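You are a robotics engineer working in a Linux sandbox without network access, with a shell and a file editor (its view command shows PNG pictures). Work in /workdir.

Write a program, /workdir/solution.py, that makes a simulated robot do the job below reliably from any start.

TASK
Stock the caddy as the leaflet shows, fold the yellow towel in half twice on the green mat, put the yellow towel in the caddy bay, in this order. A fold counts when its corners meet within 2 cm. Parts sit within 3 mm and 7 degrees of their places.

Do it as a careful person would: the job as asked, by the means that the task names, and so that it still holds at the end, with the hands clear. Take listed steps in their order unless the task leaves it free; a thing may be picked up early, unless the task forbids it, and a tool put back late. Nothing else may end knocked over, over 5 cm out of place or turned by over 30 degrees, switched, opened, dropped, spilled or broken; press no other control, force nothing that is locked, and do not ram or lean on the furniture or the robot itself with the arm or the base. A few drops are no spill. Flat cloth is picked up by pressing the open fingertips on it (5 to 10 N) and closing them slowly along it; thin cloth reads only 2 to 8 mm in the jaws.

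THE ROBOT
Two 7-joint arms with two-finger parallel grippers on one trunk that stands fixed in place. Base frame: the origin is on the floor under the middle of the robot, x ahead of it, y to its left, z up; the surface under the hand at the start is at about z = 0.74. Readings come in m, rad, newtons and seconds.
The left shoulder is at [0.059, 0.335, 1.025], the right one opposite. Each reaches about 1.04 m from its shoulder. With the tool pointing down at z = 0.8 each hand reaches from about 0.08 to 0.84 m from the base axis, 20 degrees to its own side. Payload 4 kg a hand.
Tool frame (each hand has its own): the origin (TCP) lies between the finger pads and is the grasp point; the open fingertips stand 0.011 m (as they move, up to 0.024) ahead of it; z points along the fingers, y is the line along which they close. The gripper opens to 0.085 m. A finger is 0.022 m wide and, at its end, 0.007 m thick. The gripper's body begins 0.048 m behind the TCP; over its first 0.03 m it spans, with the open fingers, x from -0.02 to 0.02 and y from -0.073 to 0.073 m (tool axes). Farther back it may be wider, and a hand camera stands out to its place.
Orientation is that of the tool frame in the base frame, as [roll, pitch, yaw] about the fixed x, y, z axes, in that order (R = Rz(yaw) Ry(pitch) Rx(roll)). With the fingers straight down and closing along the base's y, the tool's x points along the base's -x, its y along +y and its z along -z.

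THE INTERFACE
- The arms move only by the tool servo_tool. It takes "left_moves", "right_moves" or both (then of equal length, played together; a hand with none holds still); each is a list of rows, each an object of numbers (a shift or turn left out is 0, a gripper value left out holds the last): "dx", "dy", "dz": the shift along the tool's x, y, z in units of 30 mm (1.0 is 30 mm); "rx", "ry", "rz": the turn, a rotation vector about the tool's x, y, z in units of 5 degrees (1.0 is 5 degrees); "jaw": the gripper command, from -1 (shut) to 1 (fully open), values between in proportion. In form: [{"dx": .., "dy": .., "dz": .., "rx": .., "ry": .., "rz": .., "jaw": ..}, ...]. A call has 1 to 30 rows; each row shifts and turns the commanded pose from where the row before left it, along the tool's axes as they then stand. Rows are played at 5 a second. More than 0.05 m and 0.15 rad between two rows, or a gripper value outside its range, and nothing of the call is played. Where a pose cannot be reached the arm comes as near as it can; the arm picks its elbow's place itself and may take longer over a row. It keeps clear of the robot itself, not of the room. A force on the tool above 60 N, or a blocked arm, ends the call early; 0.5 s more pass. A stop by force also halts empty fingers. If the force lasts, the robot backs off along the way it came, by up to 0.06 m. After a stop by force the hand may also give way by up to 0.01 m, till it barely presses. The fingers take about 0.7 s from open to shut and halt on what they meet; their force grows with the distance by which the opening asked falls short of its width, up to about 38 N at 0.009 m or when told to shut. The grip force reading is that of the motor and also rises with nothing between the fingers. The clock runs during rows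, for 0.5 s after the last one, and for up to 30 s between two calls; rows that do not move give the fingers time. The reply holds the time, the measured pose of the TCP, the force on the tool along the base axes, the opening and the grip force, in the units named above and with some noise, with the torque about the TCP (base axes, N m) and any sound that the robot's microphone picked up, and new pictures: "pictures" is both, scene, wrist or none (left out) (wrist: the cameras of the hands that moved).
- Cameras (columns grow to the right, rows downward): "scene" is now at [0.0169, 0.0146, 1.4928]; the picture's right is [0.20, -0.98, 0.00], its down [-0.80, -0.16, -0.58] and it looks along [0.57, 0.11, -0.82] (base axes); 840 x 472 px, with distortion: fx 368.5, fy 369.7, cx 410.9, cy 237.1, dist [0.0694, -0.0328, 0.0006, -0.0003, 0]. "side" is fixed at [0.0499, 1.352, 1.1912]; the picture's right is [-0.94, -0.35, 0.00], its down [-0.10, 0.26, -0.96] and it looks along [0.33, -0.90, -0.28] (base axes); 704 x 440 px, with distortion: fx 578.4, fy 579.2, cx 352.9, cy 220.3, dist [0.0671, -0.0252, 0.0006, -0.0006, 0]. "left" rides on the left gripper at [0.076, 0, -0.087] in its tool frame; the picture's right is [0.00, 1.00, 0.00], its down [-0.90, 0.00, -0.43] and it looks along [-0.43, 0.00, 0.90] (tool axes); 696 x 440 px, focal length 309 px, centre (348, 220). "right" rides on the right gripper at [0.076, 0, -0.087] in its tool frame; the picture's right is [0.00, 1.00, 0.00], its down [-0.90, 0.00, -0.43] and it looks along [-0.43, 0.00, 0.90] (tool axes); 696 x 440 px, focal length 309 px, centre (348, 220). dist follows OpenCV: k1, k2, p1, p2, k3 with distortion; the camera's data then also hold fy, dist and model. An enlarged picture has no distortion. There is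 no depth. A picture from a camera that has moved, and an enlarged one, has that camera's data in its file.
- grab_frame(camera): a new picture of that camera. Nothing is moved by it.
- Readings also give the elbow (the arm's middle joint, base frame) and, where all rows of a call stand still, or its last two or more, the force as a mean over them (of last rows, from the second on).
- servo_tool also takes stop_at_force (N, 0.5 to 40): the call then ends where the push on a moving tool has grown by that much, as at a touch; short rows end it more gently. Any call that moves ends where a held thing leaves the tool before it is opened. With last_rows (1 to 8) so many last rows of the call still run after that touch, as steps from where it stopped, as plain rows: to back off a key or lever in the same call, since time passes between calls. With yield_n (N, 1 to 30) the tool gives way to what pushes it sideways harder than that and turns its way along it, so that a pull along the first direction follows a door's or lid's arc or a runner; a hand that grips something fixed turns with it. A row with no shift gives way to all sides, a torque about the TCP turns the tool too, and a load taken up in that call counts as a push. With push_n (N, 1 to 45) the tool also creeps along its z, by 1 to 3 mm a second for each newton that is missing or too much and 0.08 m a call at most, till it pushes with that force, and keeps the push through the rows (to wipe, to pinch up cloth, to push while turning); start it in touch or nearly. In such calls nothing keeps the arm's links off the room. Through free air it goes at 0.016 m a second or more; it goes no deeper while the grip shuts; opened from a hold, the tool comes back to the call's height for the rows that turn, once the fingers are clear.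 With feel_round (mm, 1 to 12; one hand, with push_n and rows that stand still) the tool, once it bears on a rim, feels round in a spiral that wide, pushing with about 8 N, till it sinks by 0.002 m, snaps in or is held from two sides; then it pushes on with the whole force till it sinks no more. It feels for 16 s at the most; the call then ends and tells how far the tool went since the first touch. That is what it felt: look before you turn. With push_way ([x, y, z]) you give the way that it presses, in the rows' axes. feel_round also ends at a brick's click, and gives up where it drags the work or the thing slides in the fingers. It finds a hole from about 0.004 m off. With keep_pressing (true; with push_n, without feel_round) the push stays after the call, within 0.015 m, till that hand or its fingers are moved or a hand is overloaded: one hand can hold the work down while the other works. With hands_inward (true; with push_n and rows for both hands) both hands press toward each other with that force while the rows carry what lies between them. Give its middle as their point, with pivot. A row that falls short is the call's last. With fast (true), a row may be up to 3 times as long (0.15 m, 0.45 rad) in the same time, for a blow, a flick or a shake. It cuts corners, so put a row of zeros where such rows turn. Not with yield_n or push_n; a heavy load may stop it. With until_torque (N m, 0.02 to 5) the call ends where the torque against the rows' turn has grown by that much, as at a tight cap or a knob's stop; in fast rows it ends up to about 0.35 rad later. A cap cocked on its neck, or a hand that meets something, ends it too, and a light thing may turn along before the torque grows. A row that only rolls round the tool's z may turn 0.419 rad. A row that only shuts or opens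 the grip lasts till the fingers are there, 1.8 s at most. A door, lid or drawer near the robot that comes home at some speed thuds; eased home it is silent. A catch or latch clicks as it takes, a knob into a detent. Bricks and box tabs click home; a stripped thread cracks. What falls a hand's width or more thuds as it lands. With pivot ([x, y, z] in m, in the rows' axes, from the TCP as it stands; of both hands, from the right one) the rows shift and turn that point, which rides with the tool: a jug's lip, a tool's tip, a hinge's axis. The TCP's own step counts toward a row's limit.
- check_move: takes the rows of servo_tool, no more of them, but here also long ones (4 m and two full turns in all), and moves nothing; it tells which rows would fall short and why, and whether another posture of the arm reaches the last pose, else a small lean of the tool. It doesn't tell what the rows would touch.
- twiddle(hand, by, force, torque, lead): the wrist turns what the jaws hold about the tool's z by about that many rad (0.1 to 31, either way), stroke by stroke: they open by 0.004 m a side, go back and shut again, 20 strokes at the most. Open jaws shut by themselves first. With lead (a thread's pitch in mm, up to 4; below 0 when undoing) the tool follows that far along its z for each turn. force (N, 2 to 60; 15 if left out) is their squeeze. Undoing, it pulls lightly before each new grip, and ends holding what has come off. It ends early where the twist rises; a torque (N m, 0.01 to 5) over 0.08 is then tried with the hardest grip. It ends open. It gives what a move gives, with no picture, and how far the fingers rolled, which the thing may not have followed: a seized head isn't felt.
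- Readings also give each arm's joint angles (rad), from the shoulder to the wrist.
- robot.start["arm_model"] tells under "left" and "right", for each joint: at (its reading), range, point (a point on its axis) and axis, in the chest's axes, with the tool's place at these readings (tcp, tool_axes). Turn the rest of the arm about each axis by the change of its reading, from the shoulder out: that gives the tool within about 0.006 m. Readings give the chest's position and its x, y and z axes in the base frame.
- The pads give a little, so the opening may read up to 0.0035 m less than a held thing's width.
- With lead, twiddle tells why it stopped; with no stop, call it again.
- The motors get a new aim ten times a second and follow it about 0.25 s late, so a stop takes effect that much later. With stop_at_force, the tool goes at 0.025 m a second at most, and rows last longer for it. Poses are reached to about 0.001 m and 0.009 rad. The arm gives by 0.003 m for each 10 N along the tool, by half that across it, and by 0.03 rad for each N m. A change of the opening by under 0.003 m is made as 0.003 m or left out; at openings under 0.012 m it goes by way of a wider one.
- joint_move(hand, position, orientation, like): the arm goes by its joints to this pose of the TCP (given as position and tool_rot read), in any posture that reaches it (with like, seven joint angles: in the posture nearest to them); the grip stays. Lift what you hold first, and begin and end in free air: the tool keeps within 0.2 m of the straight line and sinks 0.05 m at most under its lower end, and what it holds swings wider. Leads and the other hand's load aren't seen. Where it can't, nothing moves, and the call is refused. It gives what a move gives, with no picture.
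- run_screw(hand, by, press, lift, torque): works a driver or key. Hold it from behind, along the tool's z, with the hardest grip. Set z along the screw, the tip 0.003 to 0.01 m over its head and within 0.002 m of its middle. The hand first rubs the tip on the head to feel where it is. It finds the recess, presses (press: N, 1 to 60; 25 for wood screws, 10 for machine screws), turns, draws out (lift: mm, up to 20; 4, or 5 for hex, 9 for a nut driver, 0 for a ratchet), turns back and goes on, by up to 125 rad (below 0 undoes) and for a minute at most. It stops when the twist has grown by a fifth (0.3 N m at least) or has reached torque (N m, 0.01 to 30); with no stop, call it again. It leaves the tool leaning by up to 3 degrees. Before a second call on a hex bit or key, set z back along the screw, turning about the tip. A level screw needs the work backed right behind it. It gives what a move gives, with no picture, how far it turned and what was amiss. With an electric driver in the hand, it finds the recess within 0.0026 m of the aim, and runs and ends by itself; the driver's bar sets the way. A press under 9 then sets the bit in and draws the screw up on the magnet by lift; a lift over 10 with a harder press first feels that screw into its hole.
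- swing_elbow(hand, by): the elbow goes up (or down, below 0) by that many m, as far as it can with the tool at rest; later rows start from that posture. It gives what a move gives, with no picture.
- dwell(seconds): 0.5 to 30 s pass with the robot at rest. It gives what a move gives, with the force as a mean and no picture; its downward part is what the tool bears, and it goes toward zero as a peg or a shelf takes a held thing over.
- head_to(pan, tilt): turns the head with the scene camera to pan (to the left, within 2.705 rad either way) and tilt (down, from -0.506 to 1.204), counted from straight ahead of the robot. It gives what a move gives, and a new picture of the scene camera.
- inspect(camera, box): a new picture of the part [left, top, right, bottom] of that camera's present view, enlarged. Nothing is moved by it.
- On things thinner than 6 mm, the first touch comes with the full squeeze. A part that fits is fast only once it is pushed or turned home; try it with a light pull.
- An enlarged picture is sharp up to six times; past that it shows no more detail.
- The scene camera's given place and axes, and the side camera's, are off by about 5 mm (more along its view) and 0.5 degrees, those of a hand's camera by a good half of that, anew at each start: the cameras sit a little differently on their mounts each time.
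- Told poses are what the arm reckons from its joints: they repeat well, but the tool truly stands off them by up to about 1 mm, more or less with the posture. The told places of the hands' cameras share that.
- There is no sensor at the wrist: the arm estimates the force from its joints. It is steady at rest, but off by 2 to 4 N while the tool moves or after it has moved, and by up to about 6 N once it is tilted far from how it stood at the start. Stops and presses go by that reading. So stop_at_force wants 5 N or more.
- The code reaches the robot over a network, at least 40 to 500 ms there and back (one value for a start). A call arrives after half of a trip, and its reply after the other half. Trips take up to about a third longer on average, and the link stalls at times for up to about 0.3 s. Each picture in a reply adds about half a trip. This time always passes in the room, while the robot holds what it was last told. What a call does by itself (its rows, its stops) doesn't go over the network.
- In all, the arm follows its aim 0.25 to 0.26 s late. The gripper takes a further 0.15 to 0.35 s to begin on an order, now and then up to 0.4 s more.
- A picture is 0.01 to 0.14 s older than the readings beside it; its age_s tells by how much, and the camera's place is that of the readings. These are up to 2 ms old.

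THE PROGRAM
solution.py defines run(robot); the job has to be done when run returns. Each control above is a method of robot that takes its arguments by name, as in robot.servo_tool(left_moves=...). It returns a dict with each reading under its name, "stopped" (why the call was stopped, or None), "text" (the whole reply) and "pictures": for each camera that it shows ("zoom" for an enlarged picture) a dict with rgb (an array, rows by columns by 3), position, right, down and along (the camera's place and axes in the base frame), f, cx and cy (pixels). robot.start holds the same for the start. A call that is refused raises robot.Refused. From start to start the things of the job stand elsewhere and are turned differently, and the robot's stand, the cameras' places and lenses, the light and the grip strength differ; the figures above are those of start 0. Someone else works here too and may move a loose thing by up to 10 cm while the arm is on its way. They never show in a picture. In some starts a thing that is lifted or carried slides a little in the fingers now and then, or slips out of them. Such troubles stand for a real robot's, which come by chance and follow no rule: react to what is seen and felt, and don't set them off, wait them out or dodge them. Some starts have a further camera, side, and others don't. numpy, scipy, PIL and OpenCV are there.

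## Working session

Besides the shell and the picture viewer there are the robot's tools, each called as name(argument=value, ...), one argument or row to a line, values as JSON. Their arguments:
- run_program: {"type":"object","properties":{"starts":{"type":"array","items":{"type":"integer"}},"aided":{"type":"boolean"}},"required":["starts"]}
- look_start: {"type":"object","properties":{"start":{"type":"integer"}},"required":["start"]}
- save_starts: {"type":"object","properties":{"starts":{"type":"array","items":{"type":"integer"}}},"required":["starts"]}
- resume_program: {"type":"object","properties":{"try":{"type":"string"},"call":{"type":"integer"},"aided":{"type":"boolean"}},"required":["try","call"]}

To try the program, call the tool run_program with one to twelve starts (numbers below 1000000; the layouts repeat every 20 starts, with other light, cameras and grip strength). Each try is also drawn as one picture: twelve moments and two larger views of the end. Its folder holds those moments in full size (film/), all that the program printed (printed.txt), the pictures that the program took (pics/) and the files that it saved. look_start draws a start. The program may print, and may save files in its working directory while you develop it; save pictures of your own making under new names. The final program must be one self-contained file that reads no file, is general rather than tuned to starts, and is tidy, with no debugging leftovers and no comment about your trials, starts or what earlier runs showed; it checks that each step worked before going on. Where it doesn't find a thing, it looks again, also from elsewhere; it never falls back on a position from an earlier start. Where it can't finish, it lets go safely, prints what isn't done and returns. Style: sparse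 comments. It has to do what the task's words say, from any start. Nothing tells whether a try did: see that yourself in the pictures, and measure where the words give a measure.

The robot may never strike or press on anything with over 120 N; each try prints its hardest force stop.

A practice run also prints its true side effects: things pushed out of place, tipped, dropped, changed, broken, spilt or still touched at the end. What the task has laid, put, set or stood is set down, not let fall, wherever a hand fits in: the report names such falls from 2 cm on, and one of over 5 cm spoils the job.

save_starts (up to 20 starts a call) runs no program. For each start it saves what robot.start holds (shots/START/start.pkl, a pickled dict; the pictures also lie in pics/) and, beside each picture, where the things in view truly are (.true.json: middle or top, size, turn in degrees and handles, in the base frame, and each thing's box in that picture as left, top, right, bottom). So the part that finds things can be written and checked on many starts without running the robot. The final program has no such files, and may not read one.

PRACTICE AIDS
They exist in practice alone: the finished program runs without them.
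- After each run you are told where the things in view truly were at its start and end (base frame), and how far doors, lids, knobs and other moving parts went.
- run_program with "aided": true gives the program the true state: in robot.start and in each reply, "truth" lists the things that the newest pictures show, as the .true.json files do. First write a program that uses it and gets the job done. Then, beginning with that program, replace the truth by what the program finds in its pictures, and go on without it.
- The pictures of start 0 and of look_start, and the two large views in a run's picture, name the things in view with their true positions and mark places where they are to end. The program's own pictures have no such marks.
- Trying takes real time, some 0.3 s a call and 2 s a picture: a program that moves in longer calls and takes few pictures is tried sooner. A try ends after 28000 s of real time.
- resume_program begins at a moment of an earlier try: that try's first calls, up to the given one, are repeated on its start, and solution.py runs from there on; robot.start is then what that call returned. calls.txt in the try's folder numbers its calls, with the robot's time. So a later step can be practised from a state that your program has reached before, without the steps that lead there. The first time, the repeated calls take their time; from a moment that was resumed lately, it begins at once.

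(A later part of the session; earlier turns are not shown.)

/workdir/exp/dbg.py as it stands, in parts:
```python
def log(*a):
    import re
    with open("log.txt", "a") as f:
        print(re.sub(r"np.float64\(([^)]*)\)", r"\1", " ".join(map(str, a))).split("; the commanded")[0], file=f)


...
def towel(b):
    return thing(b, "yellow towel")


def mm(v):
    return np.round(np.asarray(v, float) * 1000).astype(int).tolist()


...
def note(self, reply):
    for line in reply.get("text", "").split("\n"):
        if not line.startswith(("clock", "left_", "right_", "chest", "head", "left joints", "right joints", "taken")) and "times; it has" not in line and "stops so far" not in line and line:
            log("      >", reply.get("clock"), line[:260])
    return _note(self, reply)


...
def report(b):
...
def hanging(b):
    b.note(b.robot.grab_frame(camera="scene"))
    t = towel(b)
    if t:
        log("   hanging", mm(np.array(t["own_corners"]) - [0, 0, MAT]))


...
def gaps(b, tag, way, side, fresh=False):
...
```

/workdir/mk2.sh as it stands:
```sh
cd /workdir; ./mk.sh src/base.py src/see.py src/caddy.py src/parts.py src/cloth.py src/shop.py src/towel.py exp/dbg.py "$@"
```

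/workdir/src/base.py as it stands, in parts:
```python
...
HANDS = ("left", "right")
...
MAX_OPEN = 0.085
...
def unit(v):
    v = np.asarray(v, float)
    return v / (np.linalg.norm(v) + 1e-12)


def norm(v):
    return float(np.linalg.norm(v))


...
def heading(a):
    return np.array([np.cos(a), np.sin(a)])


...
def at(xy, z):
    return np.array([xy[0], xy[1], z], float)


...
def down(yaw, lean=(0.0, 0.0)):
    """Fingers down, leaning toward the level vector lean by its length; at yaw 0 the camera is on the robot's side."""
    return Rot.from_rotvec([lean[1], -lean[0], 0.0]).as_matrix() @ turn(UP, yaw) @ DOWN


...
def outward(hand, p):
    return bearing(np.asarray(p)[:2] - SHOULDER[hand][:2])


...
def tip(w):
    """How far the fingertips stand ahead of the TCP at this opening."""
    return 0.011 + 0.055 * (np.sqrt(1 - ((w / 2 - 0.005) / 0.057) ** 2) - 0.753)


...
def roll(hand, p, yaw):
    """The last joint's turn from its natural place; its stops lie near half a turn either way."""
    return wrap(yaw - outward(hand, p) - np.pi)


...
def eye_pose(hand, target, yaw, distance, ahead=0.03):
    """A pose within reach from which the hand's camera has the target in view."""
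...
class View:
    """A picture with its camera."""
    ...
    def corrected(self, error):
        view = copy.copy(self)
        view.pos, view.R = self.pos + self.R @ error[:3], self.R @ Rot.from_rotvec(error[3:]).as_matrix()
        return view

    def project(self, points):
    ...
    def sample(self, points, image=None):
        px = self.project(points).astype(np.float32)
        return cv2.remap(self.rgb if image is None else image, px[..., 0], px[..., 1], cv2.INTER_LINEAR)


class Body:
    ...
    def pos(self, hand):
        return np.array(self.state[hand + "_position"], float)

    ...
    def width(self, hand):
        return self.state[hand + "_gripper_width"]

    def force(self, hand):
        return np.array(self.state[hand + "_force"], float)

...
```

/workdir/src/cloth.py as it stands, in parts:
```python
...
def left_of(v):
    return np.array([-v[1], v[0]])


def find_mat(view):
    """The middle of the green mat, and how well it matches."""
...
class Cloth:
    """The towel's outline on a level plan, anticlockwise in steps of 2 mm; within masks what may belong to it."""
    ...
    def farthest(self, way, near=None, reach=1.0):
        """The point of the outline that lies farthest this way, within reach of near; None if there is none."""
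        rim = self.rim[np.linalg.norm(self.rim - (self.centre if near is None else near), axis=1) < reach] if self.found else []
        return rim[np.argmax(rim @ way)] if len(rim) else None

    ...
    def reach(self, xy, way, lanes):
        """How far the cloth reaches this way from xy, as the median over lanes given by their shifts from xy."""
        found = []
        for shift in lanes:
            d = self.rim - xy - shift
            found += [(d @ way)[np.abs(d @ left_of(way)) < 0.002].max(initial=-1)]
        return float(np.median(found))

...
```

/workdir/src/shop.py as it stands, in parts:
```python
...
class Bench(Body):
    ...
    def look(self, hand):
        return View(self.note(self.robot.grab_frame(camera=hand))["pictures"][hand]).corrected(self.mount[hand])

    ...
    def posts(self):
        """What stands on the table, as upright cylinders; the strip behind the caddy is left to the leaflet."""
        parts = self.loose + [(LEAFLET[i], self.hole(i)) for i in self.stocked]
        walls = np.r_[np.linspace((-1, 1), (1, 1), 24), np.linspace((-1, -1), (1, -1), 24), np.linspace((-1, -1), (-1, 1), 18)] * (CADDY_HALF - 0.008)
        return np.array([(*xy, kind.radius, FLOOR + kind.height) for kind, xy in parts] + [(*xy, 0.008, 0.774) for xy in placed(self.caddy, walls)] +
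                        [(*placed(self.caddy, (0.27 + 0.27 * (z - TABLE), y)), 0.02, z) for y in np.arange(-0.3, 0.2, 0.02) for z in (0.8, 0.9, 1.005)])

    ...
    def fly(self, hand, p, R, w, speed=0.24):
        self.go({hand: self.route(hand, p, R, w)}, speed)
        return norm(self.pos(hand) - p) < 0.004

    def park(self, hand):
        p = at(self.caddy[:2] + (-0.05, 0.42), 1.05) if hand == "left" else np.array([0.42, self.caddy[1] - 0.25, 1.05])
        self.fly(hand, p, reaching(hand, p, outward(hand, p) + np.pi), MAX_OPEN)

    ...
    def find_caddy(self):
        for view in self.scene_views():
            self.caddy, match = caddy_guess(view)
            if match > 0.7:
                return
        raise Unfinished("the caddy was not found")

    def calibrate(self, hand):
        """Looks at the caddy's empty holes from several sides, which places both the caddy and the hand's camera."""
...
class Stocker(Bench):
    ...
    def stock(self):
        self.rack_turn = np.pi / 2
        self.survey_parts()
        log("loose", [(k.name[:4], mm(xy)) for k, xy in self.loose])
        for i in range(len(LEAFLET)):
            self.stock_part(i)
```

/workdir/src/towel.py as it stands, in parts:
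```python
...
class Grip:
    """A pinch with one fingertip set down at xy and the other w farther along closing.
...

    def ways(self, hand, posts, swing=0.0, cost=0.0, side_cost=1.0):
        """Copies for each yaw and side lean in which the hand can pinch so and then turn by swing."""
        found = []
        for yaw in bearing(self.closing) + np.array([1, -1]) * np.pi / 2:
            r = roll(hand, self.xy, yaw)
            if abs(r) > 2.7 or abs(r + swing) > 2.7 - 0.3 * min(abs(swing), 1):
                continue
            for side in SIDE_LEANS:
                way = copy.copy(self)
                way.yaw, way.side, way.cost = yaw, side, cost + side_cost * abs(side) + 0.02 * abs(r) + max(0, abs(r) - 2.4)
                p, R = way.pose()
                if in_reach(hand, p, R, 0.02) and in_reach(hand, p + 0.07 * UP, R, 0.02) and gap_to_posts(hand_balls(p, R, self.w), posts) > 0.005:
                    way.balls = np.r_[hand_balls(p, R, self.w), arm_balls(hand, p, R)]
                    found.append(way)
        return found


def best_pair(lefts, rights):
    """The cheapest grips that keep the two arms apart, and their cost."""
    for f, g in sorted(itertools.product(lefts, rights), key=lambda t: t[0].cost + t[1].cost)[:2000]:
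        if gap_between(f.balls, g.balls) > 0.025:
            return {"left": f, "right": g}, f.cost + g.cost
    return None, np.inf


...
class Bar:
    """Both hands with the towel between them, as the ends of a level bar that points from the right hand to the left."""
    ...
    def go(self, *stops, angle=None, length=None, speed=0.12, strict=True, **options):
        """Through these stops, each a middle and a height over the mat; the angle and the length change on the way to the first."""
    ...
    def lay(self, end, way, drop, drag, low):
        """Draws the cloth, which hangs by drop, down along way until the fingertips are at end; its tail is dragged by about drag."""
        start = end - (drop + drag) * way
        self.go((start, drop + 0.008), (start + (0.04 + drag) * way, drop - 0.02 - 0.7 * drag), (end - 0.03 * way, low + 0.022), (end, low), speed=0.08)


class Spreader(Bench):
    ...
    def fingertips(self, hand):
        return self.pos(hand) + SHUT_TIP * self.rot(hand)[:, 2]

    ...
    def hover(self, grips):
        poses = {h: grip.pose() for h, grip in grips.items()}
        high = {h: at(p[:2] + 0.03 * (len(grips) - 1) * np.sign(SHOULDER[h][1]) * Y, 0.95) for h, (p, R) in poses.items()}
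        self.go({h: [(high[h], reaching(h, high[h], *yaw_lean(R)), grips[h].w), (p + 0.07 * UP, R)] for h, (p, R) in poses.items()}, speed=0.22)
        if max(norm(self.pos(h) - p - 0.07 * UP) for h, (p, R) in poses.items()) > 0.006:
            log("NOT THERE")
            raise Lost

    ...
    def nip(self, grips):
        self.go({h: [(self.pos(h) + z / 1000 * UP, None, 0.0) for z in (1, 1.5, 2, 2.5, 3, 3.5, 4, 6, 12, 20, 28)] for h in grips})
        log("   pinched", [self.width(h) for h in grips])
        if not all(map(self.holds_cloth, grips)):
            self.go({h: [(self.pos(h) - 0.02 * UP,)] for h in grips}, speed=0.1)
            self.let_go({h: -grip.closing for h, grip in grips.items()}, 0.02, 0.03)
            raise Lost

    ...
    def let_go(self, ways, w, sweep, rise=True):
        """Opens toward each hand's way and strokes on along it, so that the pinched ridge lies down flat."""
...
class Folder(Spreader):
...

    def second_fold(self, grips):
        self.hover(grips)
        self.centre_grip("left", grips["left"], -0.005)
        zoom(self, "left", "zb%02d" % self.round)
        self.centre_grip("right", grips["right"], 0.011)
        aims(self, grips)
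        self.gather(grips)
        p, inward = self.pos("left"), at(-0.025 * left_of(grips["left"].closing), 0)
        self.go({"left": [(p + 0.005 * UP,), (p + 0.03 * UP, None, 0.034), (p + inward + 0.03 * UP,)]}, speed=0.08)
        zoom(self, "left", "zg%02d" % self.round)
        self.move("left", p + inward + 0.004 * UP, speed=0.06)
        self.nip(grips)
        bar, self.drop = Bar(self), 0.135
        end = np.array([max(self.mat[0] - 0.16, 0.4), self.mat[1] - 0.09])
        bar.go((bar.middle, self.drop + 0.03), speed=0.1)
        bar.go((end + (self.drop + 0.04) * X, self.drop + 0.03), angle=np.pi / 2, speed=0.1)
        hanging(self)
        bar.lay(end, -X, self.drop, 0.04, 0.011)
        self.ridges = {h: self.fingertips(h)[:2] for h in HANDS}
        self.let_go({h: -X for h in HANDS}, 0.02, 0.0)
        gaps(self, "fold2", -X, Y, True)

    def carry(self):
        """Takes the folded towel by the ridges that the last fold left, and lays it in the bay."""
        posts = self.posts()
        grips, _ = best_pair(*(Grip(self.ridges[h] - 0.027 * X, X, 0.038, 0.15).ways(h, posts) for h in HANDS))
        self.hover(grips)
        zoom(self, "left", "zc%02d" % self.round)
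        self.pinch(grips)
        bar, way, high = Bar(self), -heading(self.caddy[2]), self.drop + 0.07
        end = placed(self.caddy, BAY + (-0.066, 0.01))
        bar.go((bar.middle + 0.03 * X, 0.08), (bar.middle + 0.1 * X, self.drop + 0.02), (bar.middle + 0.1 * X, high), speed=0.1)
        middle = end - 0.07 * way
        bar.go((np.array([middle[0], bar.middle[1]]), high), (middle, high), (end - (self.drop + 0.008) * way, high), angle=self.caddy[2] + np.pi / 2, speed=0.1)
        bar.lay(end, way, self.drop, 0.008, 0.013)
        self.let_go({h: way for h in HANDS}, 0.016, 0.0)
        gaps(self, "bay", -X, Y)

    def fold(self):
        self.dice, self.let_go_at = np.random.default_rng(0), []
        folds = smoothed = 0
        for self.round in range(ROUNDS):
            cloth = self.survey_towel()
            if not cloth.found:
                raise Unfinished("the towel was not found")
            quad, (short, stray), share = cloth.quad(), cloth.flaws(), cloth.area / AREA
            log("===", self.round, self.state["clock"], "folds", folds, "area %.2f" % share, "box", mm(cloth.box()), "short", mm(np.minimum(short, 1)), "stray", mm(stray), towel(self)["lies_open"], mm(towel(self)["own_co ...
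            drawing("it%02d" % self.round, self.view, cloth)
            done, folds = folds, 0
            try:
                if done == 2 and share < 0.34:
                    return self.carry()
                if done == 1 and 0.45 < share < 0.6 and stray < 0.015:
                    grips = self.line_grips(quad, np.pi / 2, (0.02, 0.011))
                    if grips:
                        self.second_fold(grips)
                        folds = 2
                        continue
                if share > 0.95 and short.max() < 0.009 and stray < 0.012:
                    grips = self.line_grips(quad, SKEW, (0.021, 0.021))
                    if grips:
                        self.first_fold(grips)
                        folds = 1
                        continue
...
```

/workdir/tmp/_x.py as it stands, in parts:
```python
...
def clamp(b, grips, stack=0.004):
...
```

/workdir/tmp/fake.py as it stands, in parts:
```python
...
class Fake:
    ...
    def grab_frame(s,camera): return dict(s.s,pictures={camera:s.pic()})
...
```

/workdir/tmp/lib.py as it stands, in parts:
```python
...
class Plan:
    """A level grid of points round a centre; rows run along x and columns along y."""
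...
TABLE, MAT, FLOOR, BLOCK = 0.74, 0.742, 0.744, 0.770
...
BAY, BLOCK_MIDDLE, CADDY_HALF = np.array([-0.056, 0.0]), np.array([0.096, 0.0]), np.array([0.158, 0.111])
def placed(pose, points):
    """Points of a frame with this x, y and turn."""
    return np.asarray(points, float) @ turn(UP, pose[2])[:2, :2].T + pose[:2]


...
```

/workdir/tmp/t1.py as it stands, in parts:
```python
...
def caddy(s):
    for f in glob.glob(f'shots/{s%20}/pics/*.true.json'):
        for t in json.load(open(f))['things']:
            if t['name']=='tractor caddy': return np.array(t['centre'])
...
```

```bash
cd /workdir; cat runs/039_start10/log.txt | cut -c1-260; tail -22 runs/033_start10/log.txt | cut -c1-260
```

```text
   gaps before max 12 [(0, [0, 0, 1]), (2, [-10, 0, 3]), (3, [-7, 1, 3]), (1, [-4, -3, 12])]
   toe moved [1, -1]
   toe moved [1, 1]
   down [5.0, 3.1] [4.6, 5.0] [0.1, -0.15]
   variant C [0.004, 0.002]
   hanging [[563, 302, 53], [591, 296, 59], [584, 305, 52], [574, 307, 48]]
   gaps free C max 13 [(0, [0, 0, 1]), (3, [-10, 5, 2]), (2, [-10, 3, 4]), (1, [-4, -1, 12])]
   toe moved [1, -1]
   toe moved [2, 1]
   down [4.5, 3.6] [4.7, 2.9] [0.05, -0.2]
   variant B [0.0095, 0.0043]
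   hanging [[557, 299, 52], [578, 299, 67], [569, 291, 51], [563, 294, 47]]
   gaps free B max 17 [(0, [0, 0, 1]), (3, [-7, 1, 2]), (2, [-5, 1, 4]), (1, [6, 4, 12])]
   toe moved [-1, -2]
   toe moved [0, 2]
   first [0.0036, 0.0049]
   variant E [0.0036, 0.002]
   hanging [[565, 304, 44], [579, 305, 82], [570, 290, 52], [566, 307, 50]]
   gaps free E max 34 [(0, [0, 0, 1]), (2, [1, -18, 4]), (3, [4, 1, 5]), (1, [31, -4, 11])]
   centre left moved [5, -1] edge 318
   centre right moved [9, 0] edge 312
   aims {'left': [(-159, -280), (-161, 14), (160, 17), (157, -254)], 'right': [(-162, -25), (-165, 269), (156, 271), (154, 0)]} [(-1.65, 0.0), (-1.65, 0.0)]
   down [2.7, 1.8] [5.1, 3.8] [0.0, 0.0]
   pinched [0.0023, 0.0023]
   hanging [[301, 316, 30], [583, 396, 27], [592, 383, 28], [311, 304, 29]]
   gaps fold1 [((2, 1), [-4, -6, 8]), ((3, 0), [-1, -5, 1])]
   dragged [(3.5, 3.2), (2.8, 3.0)]
   gaps rolled [((2, 1), [6, -5, 6]), ((3, 0), [9, -5, 1])]
=== 1 409.2 folds 1 area 0.53 box [169, 305] short [6, 9, 1, 1] stray 6 0.51 [[314, 266, 744], [602, 335, 751], [605, 342, 745], [317, 276, 743]]
   centre left moved [0, -26] edge 303
   centre right moved [-1, 2] edge 302
   aims {'left': [(-152, -17), (144, -18), (149, -12), (-147, -8)], 'right': [(-151, 141), (145, 140), (150, 146), (-145, 150)]} [(-1.33, 0.0), (1.81, 0.1)]
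   down [2.2, 2.2] [4.8, 5.2] [0.0, 0.1]
   pinched [0.0036, 0.002]
   hanging [[559, 271, 30], [586, 266, 33], [575, 270, 24], [566, 275, 26]]
   gaps fold2 max 12 [(0, [0, 0, 1]), (2, [-10, 0, 3]), (3, [-7, 1, 3]), (1, [-4, -3, 12])]
=== 2 443.7 folds 2 area 0.28 box [162, 170] short [5, 5, 12, 10] stray 9 0.25 [[523, 282, 743], [527, 279, 754], [533, 282, 745], [530, 283, 745]]
   down [4.5, 5.4] [4.7, 1.9] [0.05, -0.2]
   pinched [0.0049, 0.0029]
   gaps bay max 23 [(0, [0, 0, 3]), (3, [-10, 0, 5]), (2, [-12, -11, 6]), (1, [-10, -17, 14])]
   gaps end max 23 [(0, [0, 0, 3]), (3, [10, 0, 5]), (2, [12, -11, 6]), (1, [10, -17, 14])]
```

View /workdir/start0/pics/000_scene.png

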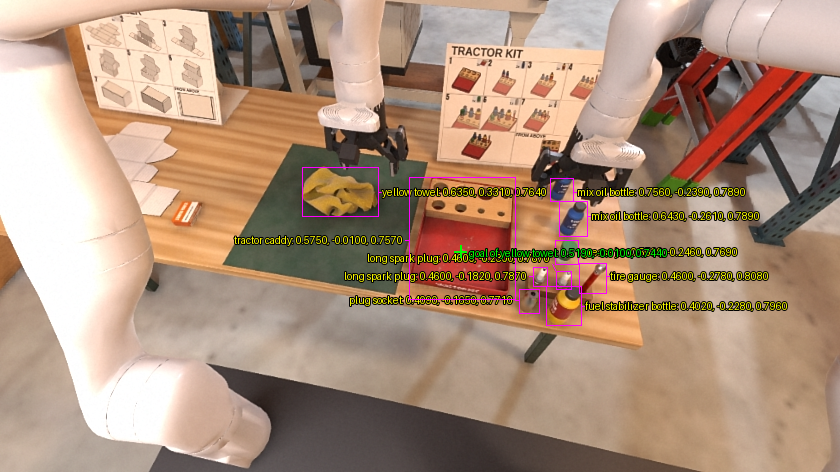

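```bash
cd /workdir; python3 - <<'EOF'
s=open('src/towel.py').read()
a=s.index('    def carry(self):'); b=s.index('    def fold(self):')
new='''    def clamp(self, grips):
        """The inner fingertip holds the layers down while the outer one ploughs in under their edge."""
        self.go({h: [g.heeled(g.w, z) for z in (0.035, 0.01)] for h, g in grips.items()}, speed=0.1)
        paths = {}
        for h, g in grips.items():
            widths = np.linspace(g.w, 0.014, 6)
            paths[h] = [(*g.heeled(g.w, 0.01), g.w)] * 4 + [(*g.heeled(v, 0.01), w) for v, w in zip(widths, [*widths[1:], 0.014])]
        self.go(paths, push_n=5)
        log("   down", [round(1000 * (self.fingertips(h)[2] - MAT), 1) for h in grips], [round(self.force(h)[2], 1) for h in grips], [grips[h].side for h in grips])
        steps = np.array([(0, 0.5), (2, 1), (4, 1.5), (4, 1.5), (4, 2), (4, 2), (4, 6), (4, 12), (4, 20)]) / 1000
        self.go({h: [(self.pos(h) + at(d * g.closing, z), None, 0.0) for d, z in steps] for h, g in grips.items()})
        self.check_hold(grips)

    def take_square(self, cloth):
        """Grips the folded towel near both ends of its closed edge, which faces the robot; gives the length that will hang down."""
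        quad, lanes = cloth.quad(), np.linspace(-0.01, 0.01, 3)
        k = np.argmin((quad + np.roll(quad, -1, 0))[:, 0])
        along = unit(quad[k] - quad[(k + 1) % 4])
        inward = -left_of(along)
        near, far = (cloth.reach(cloth.centre, s * inward, np.outer(lanes, along)) for s in (-1, 1))
        front = cloth.centre - (near - 0.025) * inward

        def toe(cloth, hand):
            side, inset = (along, 0.019) if hand == "left" else (-along, 0.015)
            xy = front + side * (cloth.reach(front, side, np.outer(lanes, inward)) - inset)
            return xy - inward * (cloth.reach(xy, -inward, np.outer(0.7 * lanes, along)) + 0.007)

        grips, _ = best_pair(*(Grip(toe(cloth, h), inward, w, 0.15).ways(h, self.posts()) for h, w in zip(HANDS, (0.033, 0.029))))
        if not grips:
            raise Lost
        self.hover(grips)
        for h, grip in grips.items():
            close = Cloth(self.look(h), self.mat, Plan(cloth.centre, 0.14, 0.001, MAT + 0.005))
            if not close.found or norm(toe(close, h) - grip.xy) > 0.02:
                raise Lost
            log("   toe moved", mm([(toe(close, h) - grip.xy) @ inward, (toe(close, h) - grip.xy) @ along]))
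            grip.xy = toe(close, h)
        self.clamp(grips)
        return near + far - 0.023

    def carry(self, cloth):
        drop = self.take_square(cloth)
        bar, way, high = Bar(self), -heading(self.caddy[2]), drop + 0.07
        end = placed(self.caddy, BAY + (-0.064, 0.0))
        drag = np.clip(0.146 - drop, 0.006, 0.02)
        bar.go((bar.middle + 0.03 * X, 0.08), (bar.middle + 0.09 * X, drop + 0.02), (bar.middle + 0.09 * X, high), speed=0.1)
        middle = end - 0.07 * way
        bar.go((np.array([middle[0], bar.middle[1]]), high), (middle, high), (end - (drop + drag) * way, high), angle=self.caddy[2] + np.pi / 2, speed=0.1)
        hanging(self)
        bar.lay(end, way, drop + 0.002, drag, 0.014)
        self.let_go({h: way for h in HANDS}, 0.02, 0.0)
        gaps(self, "bay", -X, Y, True)

'''
s=s[:a]+new+s[b:]
s=s.replace("return self.carry()","corner_zoom(self, cloth)\n                    return self.carry(cloth)")
s=s.replace('''        log("   pinched", [self.width(h) for h in grips])
        if not all(map''','''        self.check_hold(grips)

    def check_hold(self, grips):
        log("   pinched", [self.width(h) for h in grips])
        if not all(map''')
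s=s.replace('''    def ways(self, hand, posts, swing''','''    def heeled(self, w, height):
        """The pose at opening w with the second fingertip at this height and the first one a little lower."""
        R = down(self.yaw, 0.004 / (self.w + 0.007) * self.closing + self.side * heading(self.yaw))
        across = R[:, 1] * np.sign(R[:2, 1] @ self.closing)
        return at(self.xy + self.w * self.closing, MAT + height + 0.011 * abs(np.sin(self.side))) - w / 2 * across - tip(w) * R[:, 2], R

    def ways(self, hand, posts, swing''')
s=s.replace('''        bar, self.drop = Bar(self), 0.135
        end = np.array([max(self.mat[0] - 0.16, 0.4), self.mat[1] - 0.09])
        bar.go((bar.middle, self.drop + 0.03), speed=0.1)
        bar.go((end + (self.drop + 0.04) * X, self.drop + 0.03), angle=np.pi / 2, speed=0.1)
        hanging(self)
        bar.lay(end, -X, self.drop, 0.04, 0.011)
        self.ridges = {h: self.fingertips(h)[:2] for h in HANDS}
''','''        bar, drop = Bar(self), length / 2 - 0.017
        end = np.array([max(self.mat[0] - 0.16, 0.4), self.mat[1] - 0.06])
        bar.go((bar.middle, drop + 0.03), speed=0.1)
        bar.go((end + (drop + 0.04) * X, drop + 0.03), angle=np.pi / 2, speed=0.1)
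        hanging(self)
        bar.lay(end, -X, drop, 0.04, 0.011)
''')
s=s.replace("def second_fold(self, grips):","def second_fold(self, grips, length):").replace("self.second_fold(grips)","self.second_fold(grips, cloth.box()[1])")
open('src/towel.py','w').write(s)
EOF
cat >> exp/dbg.py <<'EOF'


def corner_zoom(b, cloth, name=None):
    import pickle
    px = b.view.project(at(cloth.farthest(unit((1, 1))) - 0.015, MAT + 0.005))
    box = [int(px[0] - 58), int(px[1] - 37), int(px[0] + 58), int(px[1] + 37)]
    r = b.note(b.robot.inspect(camera="left", box=box))
    v = View(r["pictures"]["zoom"]).corrected(b.mount["left"])
    name = name or "cz%02d" % b.round
    pickle.dump((r["pictures"]["zoom"], b.mount["left"], towel(b) and towel(b)["own_corners"]), open(name + ".pkl", "wb"))
    cv2.imwrite(name + ".jpg", v.rgb[:, :, ::-1])
EOF
cat > exp/r3.py <<'EOF'


class Job(Stocker, Folder):
    pass


def run(robot):
    b = Job(robot)
    view = View(robot.start["pictures"]["scene"])
    b.find_caddy()
    guess = b.caddy
    for h in HANDS:
        b.calibrate(h)
    b.mat = find_mat(view)[0] + (b.caddy - guess)[:2]
    log("cal", [b.mount[h].round(5).tolist() for h in HANDS], b.caddy.round(4).tolist(), b.mat.round(4).tolist())
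    try:
        b.stock()
        b.park("right")
        b.note(robot.grab_frame(camera="scene"))
        report(b)
        b.fold()
    except Unfinished as e:
        log("UNFINISHED", e)
    bay = at(placed(b.caddy, BAY), FLOOR)
    b.park("right")
    b.fly("left", *eye_pose("left", bay, outward("left", bay) + np.pi, 0.2, 0.0), MAX_OPEN)
    cv2.imwrite("it99.jpg", b.look("left").sample(Plan(bay, 0.19, 0.001, 0.75).points)[::-1, ::-1, ::-1])
    gaps(b, "end", X, Y)
EOF
./mk2.sh exp/r3.py
```

```text
(no output)
```

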